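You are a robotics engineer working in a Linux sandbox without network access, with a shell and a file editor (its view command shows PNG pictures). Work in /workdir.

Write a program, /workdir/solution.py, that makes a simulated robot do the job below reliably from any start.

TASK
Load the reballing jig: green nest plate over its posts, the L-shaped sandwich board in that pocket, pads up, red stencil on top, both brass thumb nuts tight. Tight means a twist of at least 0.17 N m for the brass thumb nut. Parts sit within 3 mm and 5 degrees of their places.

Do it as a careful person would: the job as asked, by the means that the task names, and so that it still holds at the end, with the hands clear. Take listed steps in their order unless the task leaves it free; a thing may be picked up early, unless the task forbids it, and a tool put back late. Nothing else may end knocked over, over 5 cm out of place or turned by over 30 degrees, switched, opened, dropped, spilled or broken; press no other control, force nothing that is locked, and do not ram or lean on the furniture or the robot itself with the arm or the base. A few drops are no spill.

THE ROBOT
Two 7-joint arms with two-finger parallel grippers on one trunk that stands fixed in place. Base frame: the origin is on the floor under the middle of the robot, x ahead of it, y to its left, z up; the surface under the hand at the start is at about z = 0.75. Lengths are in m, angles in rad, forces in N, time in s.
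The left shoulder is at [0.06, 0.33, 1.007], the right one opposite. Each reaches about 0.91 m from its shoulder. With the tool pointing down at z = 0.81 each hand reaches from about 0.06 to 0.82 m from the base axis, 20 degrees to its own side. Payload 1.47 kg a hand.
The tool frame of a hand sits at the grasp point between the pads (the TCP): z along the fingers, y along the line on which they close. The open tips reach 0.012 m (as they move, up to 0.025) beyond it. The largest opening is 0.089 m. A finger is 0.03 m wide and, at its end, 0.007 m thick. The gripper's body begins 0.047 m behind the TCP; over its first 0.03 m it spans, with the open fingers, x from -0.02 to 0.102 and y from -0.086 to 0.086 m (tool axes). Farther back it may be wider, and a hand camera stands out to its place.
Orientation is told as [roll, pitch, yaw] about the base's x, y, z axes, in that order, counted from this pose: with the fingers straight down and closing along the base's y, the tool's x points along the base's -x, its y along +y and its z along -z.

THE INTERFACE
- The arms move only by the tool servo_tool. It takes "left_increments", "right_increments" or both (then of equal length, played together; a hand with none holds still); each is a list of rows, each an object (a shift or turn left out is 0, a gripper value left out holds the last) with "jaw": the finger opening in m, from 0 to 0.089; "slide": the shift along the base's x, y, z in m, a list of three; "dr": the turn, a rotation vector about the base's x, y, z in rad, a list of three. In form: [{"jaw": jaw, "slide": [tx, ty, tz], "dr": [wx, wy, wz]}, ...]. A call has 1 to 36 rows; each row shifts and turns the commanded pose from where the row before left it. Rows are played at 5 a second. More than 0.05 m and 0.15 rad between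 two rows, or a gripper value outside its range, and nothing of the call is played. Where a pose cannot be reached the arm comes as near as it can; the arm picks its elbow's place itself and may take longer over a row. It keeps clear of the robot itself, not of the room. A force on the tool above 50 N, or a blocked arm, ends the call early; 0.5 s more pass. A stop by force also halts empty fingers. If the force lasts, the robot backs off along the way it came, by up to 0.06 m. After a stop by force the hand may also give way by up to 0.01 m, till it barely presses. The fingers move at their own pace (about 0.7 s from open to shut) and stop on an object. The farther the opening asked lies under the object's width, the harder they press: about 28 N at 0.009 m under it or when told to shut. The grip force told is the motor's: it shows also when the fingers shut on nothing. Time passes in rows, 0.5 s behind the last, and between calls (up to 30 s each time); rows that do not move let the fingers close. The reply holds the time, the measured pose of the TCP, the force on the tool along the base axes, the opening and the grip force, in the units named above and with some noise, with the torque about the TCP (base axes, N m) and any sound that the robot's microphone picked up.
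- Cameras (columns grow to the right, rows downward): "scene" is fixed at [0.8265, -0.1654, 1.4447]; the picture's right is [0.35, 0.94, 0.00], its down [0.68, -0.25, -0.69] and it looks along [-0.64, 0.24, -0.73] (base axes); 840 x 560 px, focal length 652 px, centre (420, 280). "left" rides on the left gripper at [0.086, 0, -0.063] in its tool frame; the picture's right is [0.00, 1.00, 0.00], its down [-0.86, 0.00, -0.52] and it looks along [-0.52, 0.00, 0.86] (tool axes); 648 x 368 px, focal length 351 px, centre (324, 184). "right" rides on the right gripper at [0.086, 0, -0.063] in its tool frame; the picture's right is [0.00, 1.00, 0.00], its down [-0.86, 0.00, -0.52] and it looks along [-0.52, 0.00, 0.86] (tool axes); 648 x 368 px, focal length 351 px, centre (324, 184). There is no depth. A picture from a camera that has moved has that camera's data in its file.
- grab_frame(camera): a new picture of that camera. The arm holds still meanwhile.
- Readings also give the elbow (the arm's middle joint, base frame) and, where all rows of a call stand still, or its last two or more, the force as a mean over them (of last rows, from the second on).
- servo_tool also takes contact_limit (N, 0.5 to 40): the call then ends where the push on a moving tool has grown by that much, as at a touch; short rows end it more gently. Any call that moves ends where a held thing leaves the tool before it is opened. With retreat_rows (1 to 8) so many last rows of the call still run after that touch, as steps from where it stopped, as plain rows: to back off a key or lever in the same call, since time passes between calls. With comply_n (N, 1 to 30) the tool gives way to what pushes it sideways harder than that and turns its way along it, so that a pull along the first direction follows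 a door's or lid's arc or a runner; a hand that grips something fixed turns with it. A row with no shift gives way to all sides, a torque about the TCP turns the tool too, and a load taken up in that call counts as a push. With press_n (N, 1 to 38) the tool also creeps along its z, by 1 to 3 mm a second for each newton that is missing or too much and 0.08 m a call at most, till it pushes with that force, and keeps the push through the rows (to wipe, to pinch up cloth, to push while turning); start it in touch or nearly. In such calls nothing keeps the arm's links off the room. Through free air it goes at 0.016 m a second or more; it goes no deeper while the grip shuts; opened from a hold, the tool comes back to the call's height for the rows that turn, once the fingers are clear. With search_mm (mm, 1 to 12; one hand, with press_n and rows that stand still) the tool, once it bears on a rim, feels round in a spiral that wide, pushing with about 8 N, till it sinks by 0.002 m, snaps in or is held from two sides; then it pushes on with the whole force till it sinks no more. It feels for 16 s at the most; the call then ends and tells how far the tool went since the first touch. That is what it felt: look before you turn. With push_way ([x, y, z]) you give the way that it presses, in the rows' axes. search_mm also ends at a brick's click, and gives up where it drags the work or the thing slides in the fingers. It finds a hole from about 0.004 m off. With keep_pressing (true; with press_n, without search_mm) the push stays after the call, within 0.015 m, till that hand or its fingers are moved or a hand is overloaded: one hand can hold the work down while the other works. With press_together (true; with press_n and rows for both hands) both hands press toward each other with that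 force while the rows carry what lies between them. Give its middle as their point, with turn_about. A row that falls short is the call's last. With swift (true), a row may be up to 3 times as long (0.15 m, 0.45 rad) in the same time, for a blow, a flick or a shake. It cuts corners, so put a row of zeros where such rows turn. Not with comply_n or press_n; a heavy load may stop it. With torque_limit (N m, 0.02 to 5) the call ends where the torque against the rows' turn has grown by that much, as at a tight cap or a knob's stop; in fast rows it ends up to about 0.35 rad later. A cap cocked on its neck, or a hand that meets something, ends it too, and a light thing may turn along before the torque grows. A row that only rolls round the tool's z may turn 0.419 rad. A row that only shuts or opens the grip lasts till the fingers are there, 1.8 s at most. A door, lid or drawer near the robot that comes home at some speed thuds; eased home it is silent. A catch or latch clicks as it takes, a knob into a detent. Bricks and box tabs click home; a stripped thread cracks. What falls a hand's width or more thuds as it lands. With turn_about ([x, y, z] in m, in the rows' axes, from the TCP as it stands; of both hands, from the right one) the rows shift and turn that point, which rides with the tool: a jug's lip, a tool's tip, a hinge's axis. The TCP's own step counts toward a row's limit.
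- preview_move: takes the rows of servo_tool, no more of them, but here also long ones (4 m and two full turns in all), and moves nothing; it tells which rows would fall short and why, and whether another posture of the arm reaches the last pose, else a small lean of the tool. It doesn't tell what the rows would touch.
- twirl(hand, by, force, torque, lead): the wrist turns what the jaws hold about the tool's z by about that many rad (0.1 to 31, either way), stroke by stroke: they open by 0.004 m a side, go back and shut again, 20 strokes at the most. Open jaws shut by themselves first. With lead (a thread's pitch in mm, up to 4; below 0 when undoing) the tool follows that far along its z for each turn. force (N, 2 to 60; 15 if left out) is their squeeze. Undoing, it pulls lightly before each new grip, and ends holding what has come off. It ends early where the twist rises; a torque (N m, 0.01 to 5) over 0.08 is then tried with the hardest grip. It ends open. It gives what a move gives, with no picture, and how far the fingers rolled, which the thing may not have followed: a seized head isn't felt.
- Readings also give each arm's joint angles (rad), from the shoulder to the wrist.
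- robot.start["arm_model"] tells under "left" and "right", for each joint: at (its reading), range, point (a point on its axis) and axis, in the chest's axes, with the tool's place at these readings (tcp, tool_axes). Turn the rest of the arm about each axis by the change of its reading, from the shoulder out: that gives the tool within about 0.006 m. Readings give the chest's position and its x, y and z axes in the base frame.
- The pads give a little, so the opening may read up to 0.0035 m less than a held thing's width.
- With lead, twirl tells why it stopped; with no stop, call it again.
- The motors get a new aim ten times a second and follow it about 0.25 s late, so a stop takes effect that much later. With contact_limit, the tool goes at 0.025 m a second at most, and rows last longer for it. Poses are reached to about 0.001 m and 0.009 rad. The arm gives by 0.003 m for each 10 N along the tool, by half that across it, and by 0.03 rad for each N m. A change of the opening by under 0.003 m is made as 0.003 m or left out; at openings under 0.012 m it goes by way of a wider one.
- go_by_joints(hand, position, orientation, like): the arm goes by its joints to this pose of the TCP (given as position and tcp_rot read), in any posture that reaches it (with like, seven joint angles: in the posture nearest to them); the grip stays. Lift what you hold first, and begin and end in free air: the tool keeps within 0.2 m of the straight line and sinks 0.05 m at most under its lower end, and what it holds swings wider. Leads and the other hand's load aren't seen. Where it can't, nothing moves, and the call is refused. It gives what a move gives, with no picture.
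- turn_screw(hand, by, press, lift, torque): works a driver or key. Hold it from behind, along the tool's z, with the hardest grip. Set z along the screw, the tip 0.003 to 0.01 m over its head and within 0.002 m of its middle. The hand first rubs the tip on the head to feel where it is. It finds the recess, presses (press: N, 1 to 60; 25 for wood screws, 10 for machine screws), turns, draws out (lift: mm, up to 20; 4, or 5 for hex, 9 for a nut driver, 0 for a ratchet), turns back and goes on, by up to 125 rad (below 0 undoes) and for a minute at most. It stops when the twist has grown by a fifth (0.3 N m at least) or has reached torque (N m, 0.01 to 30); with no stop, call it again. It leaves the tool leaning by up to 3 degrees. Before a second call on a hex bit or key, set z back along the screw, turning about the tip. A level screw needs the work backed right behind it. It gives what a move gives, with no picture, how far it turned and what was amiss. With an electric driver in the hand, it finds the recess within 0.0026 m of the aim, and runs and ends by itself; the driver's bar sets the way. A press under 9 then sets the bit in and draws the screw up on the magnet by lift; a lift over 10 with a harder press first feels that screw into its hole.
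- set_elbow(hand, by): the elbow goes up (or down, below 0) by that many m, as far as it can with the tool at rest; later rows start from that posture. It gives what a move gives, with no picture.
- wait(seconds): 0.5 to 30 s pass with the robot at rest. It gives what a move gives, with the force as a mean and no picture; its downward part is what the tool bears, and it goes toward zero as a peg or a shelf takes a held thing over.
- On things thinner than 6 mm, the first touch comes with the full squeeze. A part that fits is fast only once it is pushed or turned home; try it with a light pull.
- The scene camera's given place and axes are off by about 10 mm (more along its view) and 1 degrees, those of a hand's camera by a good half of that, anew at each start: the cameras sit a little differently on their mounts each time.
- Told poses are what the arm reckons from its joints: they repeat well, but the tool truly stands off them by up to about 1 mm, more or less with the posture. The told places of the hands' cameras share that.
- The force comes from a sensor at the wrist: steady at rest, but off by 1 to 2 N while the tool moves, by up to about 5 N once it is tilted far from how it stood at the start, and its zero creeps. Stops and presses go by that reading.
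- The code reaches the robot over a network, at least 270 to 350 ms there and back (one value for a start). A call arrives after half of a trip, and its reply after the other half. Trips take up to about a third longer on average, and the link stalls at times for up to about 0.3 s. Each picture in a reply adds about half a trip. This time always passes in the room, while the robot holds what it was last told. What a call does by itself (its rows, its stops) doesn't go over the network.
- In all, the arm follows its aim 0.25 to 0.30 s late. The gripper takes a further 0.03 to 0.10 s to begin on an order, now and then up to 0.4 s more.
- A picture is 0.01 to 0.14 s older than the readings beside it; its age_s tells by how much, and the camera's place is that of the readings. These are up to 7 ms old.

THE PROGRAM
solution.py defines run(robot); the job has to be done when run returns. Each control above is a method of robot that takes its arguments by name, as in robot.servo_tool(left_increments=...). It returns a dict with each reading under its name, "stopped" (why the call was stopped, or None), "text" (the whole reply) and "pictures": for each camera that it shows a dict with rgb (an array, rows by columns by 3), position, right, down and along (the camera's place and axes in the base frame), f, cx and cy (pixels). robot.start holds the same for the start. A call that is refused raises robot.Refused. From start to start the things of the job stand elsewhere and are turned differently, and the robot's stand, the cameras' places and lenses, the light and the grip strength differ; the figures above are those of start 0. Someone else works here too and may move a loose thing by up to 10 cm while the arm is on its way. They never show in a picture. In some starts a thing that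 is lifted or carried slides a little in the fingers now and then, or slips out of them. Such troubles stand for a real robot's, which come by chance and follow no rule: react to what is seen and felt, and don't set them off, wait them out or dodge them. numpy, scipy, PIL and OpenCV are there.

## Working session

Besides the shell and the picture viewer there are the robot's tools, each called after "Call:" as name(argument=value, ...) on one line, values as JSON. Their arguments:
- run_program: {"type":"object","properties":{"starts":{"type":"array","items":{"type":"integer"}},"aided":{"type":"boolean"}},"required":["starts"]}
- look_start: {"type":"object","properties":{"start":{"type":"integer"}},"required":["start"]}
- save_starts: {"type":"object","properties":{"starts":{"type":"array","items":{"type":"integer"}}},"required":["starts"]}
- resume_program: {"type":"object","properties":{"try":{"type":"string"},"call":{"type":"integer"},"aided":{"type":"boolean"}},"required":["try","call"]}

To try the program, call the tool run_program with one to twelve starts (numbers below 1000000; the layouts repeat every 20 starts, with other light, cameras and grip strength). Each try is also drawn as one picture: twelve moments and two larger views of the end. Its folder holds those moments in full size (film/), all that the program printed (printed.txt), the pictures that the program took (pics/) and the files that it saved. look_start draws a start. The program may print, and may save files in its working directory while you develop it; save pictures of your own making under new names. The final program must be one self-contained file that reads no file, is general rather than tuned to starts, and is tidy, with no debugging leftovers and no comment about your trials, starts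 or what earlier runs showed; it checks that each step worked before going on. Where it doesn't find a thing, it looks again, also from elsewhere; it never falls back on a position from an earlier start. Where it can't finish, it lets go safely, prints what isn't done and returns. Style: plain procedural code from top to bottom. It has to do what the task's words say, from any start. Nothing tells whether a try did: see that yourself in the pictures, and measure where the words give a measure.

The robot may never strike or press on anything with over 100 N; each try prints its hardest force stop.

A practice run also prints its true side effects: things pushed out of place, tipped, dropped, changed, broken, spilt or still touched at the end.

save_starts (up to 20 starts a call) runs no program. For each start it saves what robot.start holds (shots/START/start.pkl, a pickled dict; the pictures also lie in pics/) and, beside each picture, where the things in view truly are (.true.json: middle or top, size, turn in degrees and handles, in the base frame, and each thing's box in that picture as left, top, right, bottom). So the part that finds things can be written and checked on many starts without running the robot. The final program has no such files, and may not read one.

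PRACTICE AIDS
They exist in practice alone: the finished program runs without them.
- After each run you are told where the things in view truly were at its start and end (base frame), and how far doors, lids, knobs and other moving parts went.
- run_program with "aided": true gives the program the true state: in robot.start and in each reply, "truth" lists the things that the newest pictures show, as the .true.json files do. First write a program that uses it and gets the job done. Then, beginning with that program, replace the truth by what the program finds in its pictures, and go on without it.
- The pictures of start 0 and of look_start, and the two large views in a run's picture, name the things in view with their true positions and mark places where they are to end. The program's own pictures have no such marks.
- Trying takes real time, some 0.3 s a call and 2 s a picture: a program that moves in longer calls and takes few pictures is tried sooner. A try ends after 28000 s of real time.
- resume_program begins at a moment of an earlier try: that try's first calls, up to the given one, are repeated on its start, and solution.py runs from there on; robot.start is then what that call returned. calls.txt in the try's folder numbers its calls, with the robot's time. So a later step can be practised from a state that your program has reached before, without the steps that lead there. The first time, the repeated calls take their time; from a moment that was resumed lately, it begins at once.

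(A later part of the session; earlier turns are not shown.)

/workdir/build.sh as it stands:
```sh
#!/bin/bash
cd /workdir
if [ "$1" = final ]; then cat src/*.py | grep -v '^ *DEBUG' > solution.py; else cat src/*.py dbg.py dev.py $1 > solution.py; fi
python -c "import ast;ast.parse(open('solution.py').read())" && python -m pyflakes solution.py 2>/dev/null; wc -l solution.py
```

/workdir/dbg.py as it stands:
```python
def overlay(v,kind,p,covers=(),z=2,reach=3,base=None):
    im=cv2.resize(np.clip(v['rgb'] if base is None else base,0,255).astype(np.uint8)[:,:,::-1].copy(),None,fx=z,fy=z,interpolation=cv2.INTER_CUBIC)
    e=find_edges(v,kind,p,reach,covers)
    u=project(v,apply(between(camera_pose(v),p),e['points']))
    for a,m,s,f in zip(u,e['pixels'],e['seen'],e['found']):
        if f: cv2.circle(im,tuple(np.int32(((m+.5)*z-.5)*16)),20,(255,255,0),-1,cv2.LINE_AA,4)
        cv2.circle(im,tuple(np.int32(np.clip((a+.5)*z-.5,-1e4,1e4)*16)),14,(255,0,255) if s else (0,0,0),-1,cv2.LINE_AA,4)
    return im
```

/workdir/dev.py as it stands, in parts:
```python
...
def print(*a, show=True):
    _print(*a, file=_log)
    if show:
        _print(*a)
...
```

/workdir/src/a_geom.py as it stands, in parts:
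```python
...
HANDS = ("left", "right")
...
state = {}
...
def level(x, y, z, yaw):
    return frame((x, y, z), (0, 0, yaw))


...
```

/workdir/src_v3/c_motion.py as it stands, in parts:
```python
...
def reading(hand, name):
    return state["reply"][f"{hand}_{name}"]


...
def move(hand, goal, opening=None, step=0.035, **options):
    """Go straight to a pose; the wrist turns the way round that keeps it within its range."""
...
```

```bash
cd /workdir; sed -n '/vote/,$p' runs/021_start1000/debug.txt | cut -c1-200 | sed -n '1,105p'
```

```text
[88] vote 1.1484282
   . 93.4 take>locate>travel>rise l [415.2  20.5 898.8] rot [-0.    0.    2.77] F [ 0.  -0.6 -0.3] w 0.0889 g 0 
   . 97.5 take>locate>travel>move l [414.4 111.9 898.9] rot [-0.    0.    0.84] F [ 0.2 -0.4 -0.1] w 0.0889 g 0 
[98] #3 measure nut left [424.8 124.5 750. ] [  -0.     -0.   -176.93] share 1.00 | [ 1.9 -0.2  0. ] [0. 0. 0.]
[98] grip left {'place': (0.0, 0.0, np.float64(0.7853981633974483), 0.024), 'side': 0, 'lean': 0, 'play': 0.012, 'margin': 0.004}
   . 102.7 take>grasp>travel>move l [424.5 125.9 838.7] rot [ 0.   -0.    0.78] F [ 0.  -0.8 -0.2] w 0.0361 g 0 
   . 105.3 take>grasp>travel>move l [425.4 126.1 801.3] rot [0.   0.   0.79] F [-0.1 -0.4  0. ] w 0.0361 g 0 
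[105] #4 measure nut left [425.2 123.8 750. ] [ 0.    0.   45.21] share 0.96 | [ 0.4 -0.8  0. ] [ 0.    0.   45.21]
   . 107.2 take>grasp>align>move l [425.2 124.9 791.8] rot [-0.   -0.    0.79] F [ 0.  -0.4  0. ] w 0.0361 g 0 
   . 108.4 take>grasp>align>move l [426.5 125.  792. ] rot [ 0.   -0.    0.78] F [ 0.2 -0.4 -0.4] w 0.0361 g 0 
   . 109.7 take>grasp>align>move l [424.8 125.1 792. ] rot [-0.   -0.    0.79] F [ 0.3 -0.4 -0.1] w 0.0361 g 0 
   . 111.0 take>grasp>align>move l [425.7 124.9 792.5] rot [ 0.   -0.    0.79] F [ 0.1 -0.4  0. ] w 0.0361 g 0 
   . 114.8 grasp>reach_down>lower>rise l [426.2 124.8 774.6] rot [ 0.   -0.    0.79] F [ 0.2 -0.5  0.3] w 0.0361 g 0 stopped in row 15 (left hand): the force on the tool changed by as much as was aske
[115] touch 0.0 0.004
   . 116.0 take>grasp>reach_down>rise l [426.2 124.8 779. ] rot [ 0.   -0.    0.79] F [ 0.2 -0.5 -0.3] w 0.0361 g 0 
[116] reached {'place': (0.0, 0.0, np.float64(0.7853981633974483), 0.024), 'side': 0, 'lean': 0, 'play': 0.012, 'margin': 0.004} 0.0003 -0.0002 [ -0.3   0.  -29.8] [  0.   0. -45.]
   . 117.3 mount>take>grasp>set_opening l [426.1 124.8 778.7] rot [ 0.   -0.    0.79] F [ 0.  -0.6 -0.5] w 0.0235 g 25 
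   . 118.4 mount>take>grasp>set_opening l [426.2 124.8 778.8] rot [ 0.   -0.    0.79] F [ 0.  -0.4 -0.4] w 0.0235 g 24 
   . 120.5 mount>take>rise l [425.9 125.3 842.3] rot [ 0.   -0.    0.79] F [ 0.3 -0.7 -0.6] w 0.0235 g 25 
   . 126.4 mount>travel>move l [382.8 172.4 841.7] rot [-0.01  1.05  2.68] F [-0.1 -0.8 -0.3] w 0.0235 g 25 
   . 127.7 mount>set_opening l [383.3 172.4 842.2] rot [-0.01  1.05  2.68] F [ 0. -1.  0.] w 0.0297 g 0 
   . 128.8 mount>set_opening l [383.2 172.4 842.2] rot [-0.01  1.05  2.68] F [ 0.1 -1.1  0.1] w 0.0297 g 0 
The nut 1 has slipped out of the fingers.
   . 131.0 mount>lost>rise l [383.2 172.6 899.6] rot [-0.01  1.05  2.68] F [-0.3 -0.9 -0.1] w 0.0297 g 0 
   . 134.7 mount>examine>travel>move l [390.  178.9 869.5] rot [-0.    0.   -2.29] F [-0.1 -0.8 -0.2] w 0.0889 g 0 
   . 138.4 mount>examine>travel>move l [390.5 168.  869.3] rot [ 0.   -0.    2.68] F [ 0.1 -0.8 -0.3] w 0.0889 g 0 
   . 141.8 mount>examine>travel>move l [378.9 163.7 869. ] rot [-0.    0.    1.54] F [ 0.2 -0.7  0. ] w 0.0889 g 0 
[142] #5 examined nut left [256.8  37.7 748.6] [-13.3   -2.56   0.52] share 0.59 | [-126.  -133.5   -1.4] [-13.3   -2.56   0.52]
      tilt 14 middle [256.5  39.3 755.4]
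[142] #6 examined nut left [414.1 153.6 749.9] [-0.3  -1.44  0.09] share 0.92 | [ 31.3 -17.6  -0.1] [-0.3  -1.44  0.09]
      tilt 1 middle [413.9 153.6 756.9]
[142] #7 examined nut left [255.1  41.8 766.8] [ 84.43 142.21  -7.25] share 0.58 | [-127.6 -129.4   16.8] [ 84.43 142.21  -7.25]
      tilt 165 middle [256.3  40.3 760.1]
fell 0
   . 150.1 take>locate>travel>move l [377.9 162.6 868.6] rot [-0.    0.    1.54] F [-0.1 -1.  -0.3] w 0.0889 g 0 
[150] #8 measure nut left [413.9 153.5 750. ] [ 0.  0. -0.] share 0.93 | [-0.2 -0.1 -0. ] [ 0. -0. -0.]
[150] grip left {'place': (0.0, 0.0, np.float64(1.0471975511965976), 0.024), 'side': 0, 'lean': 0, 'play': 0.012, 'margin': 0.004}
   . 155.4 take>grasp>travel>move l [378.  162.6 868.2] rot [-0.    0.    1.54] F [ 0.1 -0.7 -0.1] w 0.0356 g 0 
   . 156.4 take>grasp>travel>move l [378.1 162.4 867.2] rot [-0.01  0.    1.53] F [-0.1 -0.7 -0.1] w 0.0356 g 0 
[156] #9 measure nut left [414.  153.4 750. ] [ 0.  0. -0.] share 0.98 | [ 0.  -0.1  0. ] [ 0.  0. -0.]
   . 158.1 take>grasp>align>move l [376.5 161.4 866. ] rot [-0.01  0.    1.53] F [-0.2 -1.   0. ] w 0.0356 g 0 
   . 159.1 take>grasp>align>move l [377.1 161.3 864.7] rot [-0.01  0.    1.52] F [ 0.2 -0.8 -0.1] w 0.0356 g 0 
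   . 160.2 take>grasp>align>move l [375.9 161.2 863.4] rot [-0.01  0.    1.52] F [ 0.1 -0.7 -0.1] w 0.0356 g 0 
   . 161.3 take>grasp>align>move l [376.  159.9 862.5] rot [-0.01  0.    1.52] F [ 0.1 -0.6  0. ] w 0.0356 g 0 
   . 169.3 grasp>reach_down>lower>rise l [376.3 160.3 808.4] rot [-0.01  0.    1.52] F [ 0.1 -0.8  0.3] w 0.0356 g 0 
   . 174.4 grasp>reach_down>lower>rise l [375.7 160.5 780.5] rot [-0.01  0.    1.52] F [-0.2 -1.   0.2] w 0.0356 g 0 stopped in row 21 (left hand): the force on the tool changed by as much as was aske
[174] touch 0.0059 0.004
   . 175.6 take>grasp>reach_down>rise l [375.8 160.6 781.4] rot [-0.01  0.    1.52] F [-0.2 -0.7  0.1] w 0.0356 g 0 
[176] reached {'place': (0.0, 0.0, np.float64(1.0471975511965976), 0.024), 'side': 0, 'lean': 0, 'play': 0.012, 'margin': 0.004} -0.0142 0.0022 [ 14.2   0.  -32.2] [  0.   0. -60.]
   . 177.1 mount>take>grasp>set_opening l [375.8 160.5 781.4] rot [-0.01  0.    1.51] F [-0.2 -0.8 -0.1] w 0.0136 g 0 
   . 178.1 mount>take>grasp>set_opening l [375.8 160.6 781.4] rot [-0.01  0.    1.51] F [-0.1 -0.8 -0.2] w 0.0136 g 0 
The fingers didn't get hold of the nut 1.
   . 180.2 mount>take>grasp>rise l [375.9 160.6 803. ] rot [-0.01  0.    1.51] F [ 0.  -0.9 -0.3] w 0.0136 g 0 
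   . 181.6 mount>examine>travel>rise l [375.7 160.3 840. ] rot [-0.01  0.    1.51] F [ 0.  -0.7 -0.3] w 0.0136 g 0 
   . 186.5 mount>examine>travel>move l [421.9 161.7 868.1] rot [-0.  -0.  -2.3] F [-0.1 -0.8 -0.2] w 0.0884 g 0 
   . 190.3 mount>examine>travel>move l [421.7 151.5 869.3] rot [-0.    0.    2.68] F [-0.1 -0.9 -0.1] w 0.0884 g 0 
   . 193.7 mount>examine>travel>move l [412.2 146.  868.8] rot [-0.    0.    1.64] F [ 0.  -0.8 -0.2] w 0.0884 g 0 
[194] #10 examined nut left [277.2  49.4 759.3] [ 14.56 -55.14   9.96] share 0.28 | [-136.7 -104.     9.3] [ 14.56 -55.14   9.96]
      TRUE [0.257, 0.042, 0.757] yaw -71.0 tilt 0 [0.75, 0.764]
      tilt 57 middle [271.7  47.4 763.2]
[194] #11 examined nut left [414.1 152.9 750.4] [-3.66 -1.44 -0.42] share 0.92 | [ 0.1 -0.6  0.4] [-3.66 -1.44 -0.42]
      tilt 4 middle [413.9 153.3 757.4]
[194] #12 examined nut left [235.1  24.2 748.3] [-77.27 141.24 -13.33] share 0.29 | [-178.8 -129.2   -1.7] [-77.27 141.24 -13.33]
      TRUE [0.257, 0.042, 0.757] yaw -71.0 tilt 0 [0.75, 0.764]
      tilt 159 middle [237.6  24.3 741.8]
now 0
   . 201.9 take>locate>travel>move l [411.1 146.3 868.8] rot [-0.    0.    1.64] F [-0.1 -1.  -0.2] w 0.0884 g 0 
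[202] #13 measure nut left [413.9 153.4 750. ] [ 0.    0.   93.91] share 0.95 | [-0.2  0.5  0. ] [ 0.    0.   93.91]
[202] grip left {'place': (0.0, 0.0, np.float64(0.5235987755982988), 0.024), 'side': 0, 'lean': 0, 'play': 0.012, 'margin': 0.004}
   . 207.3 take>grasp>travel>move l [410.3 146.2 868.9] rot [-0.    0.    1.63] F [ 0.2 -0.9 -0.3] w 0.0356 g 0 
   . 208.4 take>grasp>travel>move l [409.4 146.  867.9] rot [-0.01 -0.    1.63] F [ 0.2 -0.9 -0.2] w 0.0356 g 0 
[208] #14 measure nut left [414.1 153.5 750. ] [ 0.    0.   99.73] share 0.92 | [0.3 0.1 0. ] [ 0.    0.   99.73]
   . 210.0 take>grasp>align>move l [408.5 145.8 866.7] rot [-0.01 -0.    1.62] F [ 0.1 -1.2 -0.2] w 0.0356 g 0 
   . 211.1 take>grasp>align>move l [407.6 145.8 866.6] rot [-0.01  0.    1.62] F [ 0.1 -0.7 -0.3] w 0.0356 g 0 
   . 212.2 take>grasp>align>move l [406.8 144.8 865.8] rot [-0.01  0.    1.61] F [ 0.  -1.2 -0.1] w 0.0356 g 0 
   . 213.2 take>grasp>align>move l [406.6 144.6 864.5] rot [-0.02 -0.    1.6 ] F [ 0.5 -0.5 -0.3] w 0.0356 g 0 
   . 221.3 grasp>reach_down>lower>rise l [406.3 145.  810.9] rot [-0.01 -0.    1.61] F [ 0.1 -0.9 -0.3] w 0.0356 g 0 
   . 225.6 grasp>reach_down>lower>rise l [407.  145.1 787.9] rot [-0.02 -0.    1.61] F [ 0.1 -0.7  0.5] w 0.0356 g 0 stopped in row 18 (left hand): the force on the tool changed by as much as was aske
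[226] touch 0.0132 0.004
   . 226.9 take>grasp>reach_down>rise l [405.8 145.  789.2] rot [-0.01 -0.    1.61] F [ 0.1 -0.9 -0.5] w 0.0356 g 0 
[227] reached {'place': (0.0, 0.0, np.float64(0.5235987755982988), 0.024), 'side': 0, 'lean': 0, 'play': 0.012, 'margin': 0.004} -0.0119 0.0099 [ 11.9   0.  -39.9] [  0.   0. -30.]
The fingers didn't get hold of the nut 1.
   . 228.9 mount>take>grasp>rise l [406.  145.  810.6] rot [-0.01  0.    1.61] F [-0.1 -0.8 -0.4] w 0.0356 g 0 
   . 230.4 mount>examine>travel>rise l [406.3 144.8 839.6] rot [-0.01  0.    1.61] F [ 0.2 -0.7 -0.2] w 0.0356 g 0 
   . 235.3 mount>examine>travel>move l [419.5 162.1 870.8] rot [-0.   0.  -2.3] F [ 0.1 -0.8 -0.4] w 0.0889 g 0 
   . 239.0 mount>examine>travel>move l [421.9 150.  868.8] rot [ 0.   -0.    2.68] F [ 0.1 -0.6 -0.5] w 0.0889 g 0 
   . 242.2 mount>examine>travel>move l [412.5 146.4 869. ] rot [-0.    0.    1.65] F [ 0.  -0.9  0. ] w 0.0889 g 0 
[242] #15 examined nut left [241.3  29.2 753.9] [-47.31 100.44   5.27] share 0.33 | [-172.9 -124.3    3.9] [-47.31 100.44   5.27]
      TRUE [0.257, 0.042, 0.757] yaw -71.0 tilt 0 [0.75, 0.764]
      tilt 111 middle [247.   32.4 751.4]
[242] #16 examined nut left [413.  153.2 750. ] [-1.82  3.36 -0.02] share 0.94 | [-1.1 -0.3 -0. ] [-1.82  3.36 -0.02]
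      tilt 4 middle [413.4 153.4 756.9]
[242] #17 examined nut left [243.5  31.5 756. ] [-38.69 105.58   7.28] share 0.32 | [-170.7 -122.     6. ] [-38.69 105.58   7.28]
      TRUE [0.257, 0.042, 0.757] yaw -71.0 tilt 0 [0.75, 0.764]
      tilt 112 middle [249.3  34.3 753.3]
now 0
   . 250.1 take>locate>travel>move l [411.4 145.4 872.3] rot [-0.    0.    1.64] F [ 0.1 -0.8 -0.6] w 0.0889 g 0 
[250] #18 measure nut left [413.7 153.7 750. ] [ 0.    0.   81.11] share 0.90 | [0.7 0.5 0. ] [ 0.    0.   81.11]
[250] grip left {'place': (0.0, 0.0, np.float64(1.5707963267948966), 0.024), 'side': 0, 'lean': 0, 'play': 0.012, 'margin': 0.004}
   . 254.7 take>grasp>travel>move l [410.4 146.1 866.8] rot [-0.01 -0.    1.63] F [-0.2 -0.8 -0.6] w 0.0361 g 0 
   . 257.2 take>grasp>travel>move l [410.6 151.6 833.8] rot [-0.01  0.    1.61] F [ 0.1 -0.9 -0.4] w 0.0361 g 0 
[257] #19 measure nut left [414.2 153.2 750. ] [ 0.  0. -0.] share 0.89 | [ 0.4 -0.4  0. ] [ 0.  0. -0.]
   . 259.2 take>grasp>align>move l [410.8 153.7 818.9] rot [-0.01  0.    1.61] F [ 0.2 -0.9 -0.5] w 0.0361 g 0 
   . 260.5 take>grasp>align>move l [410.8 155.6 811.1] rot [ 0.   -0.01  1.62] F [ 0.1 -0.9 -0.6] w 0.0361 g 0 
   . 261.6 take>grasp>align>move l [411.  155.6 808.7] rot [ 0.   -0.01  1.62] F [ 0.1 -0.8 -0.4] w 0.0361 g 0 
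```

```bash
cd /workdir && for s in 1007 1008 1011; do echo == $s; sed -n '/vote/,$p' runs/021_start$s/debug.txt | grep -v -E '^   \. ' | awk '/examined/{keep=($0 ~ /share (0\.[6-9]|1)/)} /^      (tilt|TRUE)/{if(keep)print; next} /examined/{if(keep)print; next} {keep=1; print}' | grep -v -E "measure|touch|^\[[0-9]+\] grip|slipped" | sed 's/np.float64//g; s/\([0-9]\.[0-9]\{4\}\)[0-9]*/\1/g' | cut -c1-175 | tail -42; done
```

```text
== 1007
[183] #9 examined nut right [ 504.6 -128.5  751. ] [1.24 0.65 0.15] share 0.96 | [23.9 13.4  1. ] [1.24 0.65 0.15]
      tilt 1 middle [ 504.7 -128.6  758. ]
[183] #10 examined nut right [401.  -97.4 750.3] [-2.67 -1.28  0.6 ] share 0.93 | [-79.7  44.5   0.3] [-2.67 -1.28  0.6 ]
      tilt 3 middle [400.8 -97.1 757.3]
fell 0
[214] reached {'place': (-0.0, 0.0, (2.3561), 0.024), 'side': 3.1415, 'lean': 0, 'play': 0.012, 'margin': 0.004} 0.0005 -0.0006 [ -0.5   0.  -28.1] [ 0.  0. 45.]
[240] #13 examined nut right [ 510.8 -114.5  750.7] [ 0.01  5.07 -0.52] share 0.94 | [27.4 14.7  0.7] [ 0.01  5.07 -0.52]
      tilt 5 middle [ 511.5 -114.5  757.7]
[240] #14 examined nut right [401.  -97.5 750.2] [-1.8  -1.71  0.49] share 0.94 | [-82.5  31.7   0.2] [-1.8  -1.71  0.49]
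      tilt 2 middle [400.8 -97.3 757.2]
fell 0
[270] reached {'place': (-0.0, 0.0, (2.3561), 0.024), 'side': 3.1415, 'lean': 0, 'play': 0.012, 'margin': 0.004} 0.0001 0.0002 [ -0.1   0.  -28.4] [ 0.  0. 45.]
[287] #17 examined nut right [ 506.5 -119.9  761.3] [ 73.72 -46.28 -14.54] share 0.92 | [-5.8 -5.7 11.3] [ 73.72 -46.28 -14.54]
      TRUE [0.502, -0.126, 0.762] yaw -43.0 tilt 90 [0.745, 0.779]
      tilt 87 middle [ 501.9 -125.2  761.7]
[287] #18 examined nut right [401.1 -97.3 749.8] [-0.83 -2.31  0.38] share 0.91 | [-111.2   16.9   -0.2] [-0.83 -2.31  0.38]
      tilt 2 middle [400.8 -97.2 756.8]
now 87
      TRUE [0.502, -0.126, 0.762] yaw -43.0 tilt 90 [0.745, 0.779]
[319] reached {'place': (0.0, 0.0, (0.0), 0.024), 'side': 3.1415, 'lean': -0.36, 'play': 0.012, 'margin': 0.004} -0.0 0.0001 [ 10.3   0.  -24.8] [  98.18   -0.   -150.87]
[323] lay [ 472.7 -108.1  772.1] [-68.52  29.58 118.3 ] [ 484.  -120.   750.7] [  2.42   5.62 -46.66]
[361] #20 examined nut right [ 481.8 -117.   750.8] [1.16 2.23 0.02] share 0.96 | [-3.5  2.6  0.8] [1.16 2.23 0.02]
      tilt 3 middle [ 482.1 -117.2  757.8]
[361] #21 examined nut right [401.  -97.1 750.3] [-1.48 -1.12  0.37] share 0.95 | [-84.3  22.5   0.3] [-1.48 -1.12  0.37]
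      tilt 2 middle [400.9 -96.9 757.3]
now 0
[388] reached {'place': (-0.0, 0.0, (2.3561), 0.024), 'side': 3.1415, 'lean': 0, 'play': 0.012, 'margin': 0.004} 0.0003 -0.0002 [ -0.3  -0.  -28.7] [ 0.  0. 45.]
[414] #24 examined nut right [ 510.7 -103.7  751. ] [-1.17  2.54 -0.51] share 0.97 | [25.8 13.5  1. ] [-1.17  2.54 -0.51]
      tilt 3 middle [ 511.  -103.5  758. ]
[414] #25 examined nut right [401.2 -97.2 750.5] [-1.37 -1.75  0.42] share 0.94 | [-83.6  20.1   0.5] [-1.37 -1.75  0.42]
      tilt 2 middle [401.  -97.  757.5]
fell 0
[441] reached {'place': (-0.0, 0.0, (2.6179), 0.024), 'side': 3.1415, 'lean': 0, 'play': 0.012, 'margin': 0.004} -0.0 0.0003 [  0.   0. -29.] [ 0.  0. 30.]
[466] #28 examined nut right [507.7 -89.7 750.6] [-1.42  2.74 -0.56] share 0.95 | [24.6 13.5  0.6] [-1.42  2.74 -0.56]
      tilt 3 middle [508.  -89.6 757.6]
[466] #29 examined nut right [401.  -97.4 750. ] [-0.66 -1.97  0.32] share 0.93 | [-82.1   5.9   0. ] [-0.66 -1.97  0.32]
      tilt 2 middle [400.7 -97.3 757. ]
fell 0
Stopped: test over
Not done: nest, board, stencil, nut 1, nut 2
camera left [  0.3  -3.2 -12.2] [ 0.33 -0.33  0.38] [0.0007 0.0009 0.001 ]
camera right [  2.9   3.5 -14.3] [0.33 0.41 0.08] [ 0.0001  0.001  -0.0007]
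== 1008
      tilt 3 middle [455.9  74.  757.4]
fell 0
[224] #11 examined nut left [456.   74.2 750.7] [ 0.58  0.76 -0.  ] share 0.97 | [0.2 0.3 0.7] [ 0.58  0.76 -0.  ]
      tilt 1 middle [456.1  74.1 757.7]
now 0
[252] #14 examined nut left [455.9  74.1 750.6] [-0.06 -0.44  0.14] share 0.98 | [0.  0.2 0.6] [-0.06 -0.44  0.14]
      tilt 0 middle [455.9  74.1 757.6]
now 0
[275] reached {'place': (0.0, 0.0, (1.3089), 0.024), 'side': 0, 'lean': 0, 'play': 0.012, 'margin': 0.004} 0.0002 -0.0005 [ -0.2  -0.  -34.4] [  0.   0. -75.]
[300] #17 examined nut left [454.1  35.8 764.6] [-178.59    0.      1.02] share 0.85 | [ 22.5 -51.9  14.6] [-178.59    0.      1.02]
      TRUE [0.455, 0.035, 0.757] yaw -32.0 tilt 180 [0.75, 0.764]
      tilt 178 middle [454.   36.  757.6]
[315] #19 examined nut left [456.1  37.3 747.6] [  6.35 -12.57  -0.  ] share 0.81 | [-0.1 -2.5 16.7] [-141.75   90.67   12.52]
      TRUE [0.455, 0.035, 0.757] yaw -32.0 tilt 180 [0.75, 0.764]
      tilt 14 middle [454.5  36.6 754.4]
fell 14
      TRUE [0.455, 0.035, 0.757] yaw -32.0 tilt 180 [0.75, 0.764]
[348] reached {'place': (0.0, 0.0, (1.5707), 0.024), 'side': 3.1415, 'lean': 0, 'play': 0.012, 'margin': 0.004} 0.0008 0.0002 [ -0.8   0.  -33.1] [-0. -0. 90.]
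[353] lay [419.4  31.4 783.1] [   0.      0.   -134.84] [420.  32. 750.] [  0.     0.   -44.84]
[363] lay [363.5  31.4 783.1] [  -0.     -0.   -130.02] [364.  32. 750.] [ -0.     0.   -40.02]
[388] #22 examined nut right [361.9  30.2 764.5] [178.91   0.    -1.37] share 0.95 | [-3.3 -0.7 14.5] [178.91   0.    -1.37]
      TRUE [0.363, 0.03, 0.757] yaw 84.0 tilt 180 [0.75, 0.764]
      tilt 179 middle [361.8  30.1 757.5]
now 179
      TRUE [0.363, 0.03, 0.757] yaw 84.0 tilt 180 [0.75, 0.764]
[425] reached {'place': (0.0077, -0.0044, (2.6179), 0.024), 'side': 0, 'lean': -0.36, 'play': 0.012, 'margin': 0.004} 0.0002 -0.0009 [ -5.6   0.  -14.9] [165.59 -44.37 -31.94]
[429] lay [300.  -78.4 770.7] [-62.2   35.59 107.38] [308.  -92.  768.2] [ 69.63  70.17 -21.92]
[456] #24 examined nut left [297.1 -77.8 751. ] [ 1.77 -2.04 -0.41] share 0.92 | [-11.8  15.2   1. ] [ 1.77 -2.04 -0.41]
      tilt 3 middle [296.9 -78.1 758. ]
[456] #25 examined nut left [ 328.3 -152.7  750.8] [ 4.29 -1.77  0.57] share 0.95 | [ 19.3 -59.7   0.8] [ 4.29 -1.77  0.57]
      tilt 5 middle [ 328.1 -153.2  757.8]
now 0
[483] reached {'place': (-0.0, 0.0, (2.8797), 0.024), 'side': 0, 'lean': 0, 'play': 0.012, 'margin': 0.004} 0.0002 0.0002 [ -0.2  -0.  -30.5] [  -0.   -0. -165.]
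[506] #28 examined nut left [ 328.  -152.4  751. ] [ 6.13 -0.95 -1.17] share 0.92 | [ 23.8 -64.8   1. ] [ 6.13 -0.95 -1.17]
      tilt 6 middle [ 327.8 -153.2  758. ]
[506] #29 examined nut left [ 320.5 -116.5  750.6] [ 4.34  2.32 -0.53] share 0.90 | [ 16.3 -28.9   0.6] [ 4.34  2.32 -0.53]
      tilt 5 middle [ 320.8 -117.   757.6]
fell 0
Stopped: test over
Not done: nest, board, stencil, nut 1, nut 2
camera left [ 0.1 -3.1 -2.6] [-0.76  0.16  0.4 ] [-0.0015 -0.      0.0007]
camera right [-0.6  1.3  5.6] [-0.14  0.93 -0.26] [-0.0004 -0.0002  0.0002]
== 1011
now 91
[568] #45 examined nut left [434.4 106.2 750.1] [ 0.35 -1.26 -0.26] share 0.91 | [ 12.6  94.3 -21.5] [ 30.7  -88.52 -30.3 ]
      tilt 1 middle [434.2 106.2 757.1]
[568] #46 examined nut left [510.   45.9 762.2] [-46.4   78.19  12.94] share 0.72 | [ 0.1 -0.1 -0.1] [ -0.39  -0.43 -22.42]
      TRUE [0.514, 0.049, 0.762] yaw 129.0 tilt 90 [0.75, 0.774]
      tilt 91 middle [515.4  50.3 762.1]
[568] #47 examined nut left [510.   45.8 762. ] [-46.42  78.    13.03] share 0.73 | [ 0.2 -0.1 -0.2] [ -0.48  -0.6  -22.44]
      TRUE [0.514, 0.049, 0.762] yaw 129.0 tilt 90 [0.75, 0.774]
      tilt 91 middle [515.4  50.2 762. ]
[568] #48 examined nut left [510.   45.9 762.2] [-46.41  78.23  12.93] share 0.73 | [ 0.1 -0.1 -0.1] [ -0.39  -0.39 -22.41]
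      TRUE [0.514, 0.049, 0.762] yaw 129.0 tilt 90 [0.75, 0.774]
      tilt 91 middle [515.4  50.3 762.1]
now 91
[584] #49 examined nut left [434.2 106.2 750.1] [-1.12 -0.67  0.26] share 0.90 | [ 12.4  94.5 -20.8] [ 29.52 -87.18 -31.19]
      tilt 1 middle [434.1 106.3 757.1]
[584] #50 examined nut left [509.9  46.  762. ] [-46.21  78.96  12.47] share 0.72 | [0.2 0.2 0. ] [  0.5    0.65 -22.32]
      TRUE [0.514, 0.049, 0.762] yaw 129.0 tilt 90 [0.75, 0.774]
      tilt 91 middle [515.4  50.3 761.8]
[584] #51 examined nut left [509.9  45.8 761.7] [-52.46  72.84   6.17] share 0.70 | [ 0.5  0.  -0. ] [ -0.43  -1.18 -31.85]
      TRUE [0.514, 0.049, 0.762] yaw 129.0 tilt 90 [0.75, 0.774]
      tilt 90 middle [515.3  50.3 761.7]
[584] #52 examined nut left [509.9  45.8 761.6] [-46.68  78.3   13.15] share 0.71 | [ 0.5  0.  -0.1] [ -0.3    0.13 -22.38]
      TRUE [0.514, 0.049, 0.762] yaw 129.0 tilt 90 [0.75, 0.774]
      tilt 91 middle [515.3  50.2 761.5]
now 90
[600] #53 examined nut left [433.9 106.2 749.8] [-0.83 -0.83  0.  ] share 0.90 | [ 12.1  95.  -20. ] [ 30.14 -86.28 -32.  ]
      tilt 1 middle [433.8 106.3 756.8]
[600] #54 examined nut left [509.8  45.6 761.3] [-60.75  65.61  -3.43] share 0.74 | [ 0.6 -0.1 -0.2] [ -0.77  -0.66 -44.97]
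      TRUE [0.514, 0.049, 0.762] yaw 129.0 tilt 90 [0.75, 0.774]
      tilt 89 middle [515.1  50.2 761.4]
[600] #55 examined nut left [509.8  45.6 761.3] [-60.74  65.59  -3.43] share 0.74 | [ 0.6 -0.1 -0.2] [ -0.77  -0.68 -44.97]
      TRUE [0.514, 0.049, 0.762] yaw 129.0 tilt 90 [0.75, 0.774]
      tilt 89 middle [515.1  50.2 761.4]
[600] #56 examined nut left [509.8  45.6 761.3] [-60.75  65.59  -3.42] share 0.74 | [ 0.6 -0.1 -0.2] [ -0.78  -0.68 -44.97]
      TRUE [0.514, 0.049, 0.762] yaw 129.0 tilt 90 [0.75, 0.774]
      tilt 89 middle [515.1  50.2 761.4]
now 89
Stopped: no recovery
The left arm keeps its posture.
Not done: nest, board, stencil, nut 1, nut 2
camera left [-0.1 -3.8  4.8] [0.45 0.   0.1 ] [0.0008 0.0003 0.0009]
camera right [-0.4  4.8 -7.3] [ 0.43  0.16 -0.02] [ 0.0002  0.0009 -0.    ]
```

```bash
cd /workdir && awk '$2>117 && $2<160' runs/021_start1000/calls.txt | tr '\n' ';'; cat > h2.py <<'E'


def run(robot):
    state.update({"robot": robot, "reply": robot.start, "things": {"jig": level(.415,.02,.75,1.57)}, "holding": None, "parked": {"right"}, "offset": {h: np.zeros(3) for h in HANDS}})
    h = "left"
    print(reading(h, "joint angles"), reading(h, "elbow"))
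    print([(j["range"]) for j in robot.start.get("arm_model", {}).get(h, {}).get("joints", [])])
    r = robot.preview_move(left_increments=[{"slide": [0.036, -0.01, -0.03], "dr": [0, 0, -0.5]}]); print(r["text"][:900])
    r = move(h, level(0.414, 0.153, 0.84, 1.05)); print(r["text"][:1200])
E
./build.sh h2.py
```

```text
54 117.3 s servo_tool;55 118.4 s servo_tool;56 120.5 s servo_tool;57 126.4 s servo_tool;58 127.7 s servo_tool;59 128.8 s servo_tool;60 131.0 s servo_tool;61 134.7 s servo_tool;62 135.0 s grab_frame;63 138.4 s servo_tool;64 138.8 s grab_frame;65 141.8 s servo_tool;66 142.1 s grab_frame;67 150.1 s servo_tool;68 150.4 s grab_frame;69 155.4 s servo_tool;70 156.4 s servo_tool;71 156.8 s grab_frame;72 158.1 s servo_tool;73 159.1 s servo_tool;1575 solution.py
```

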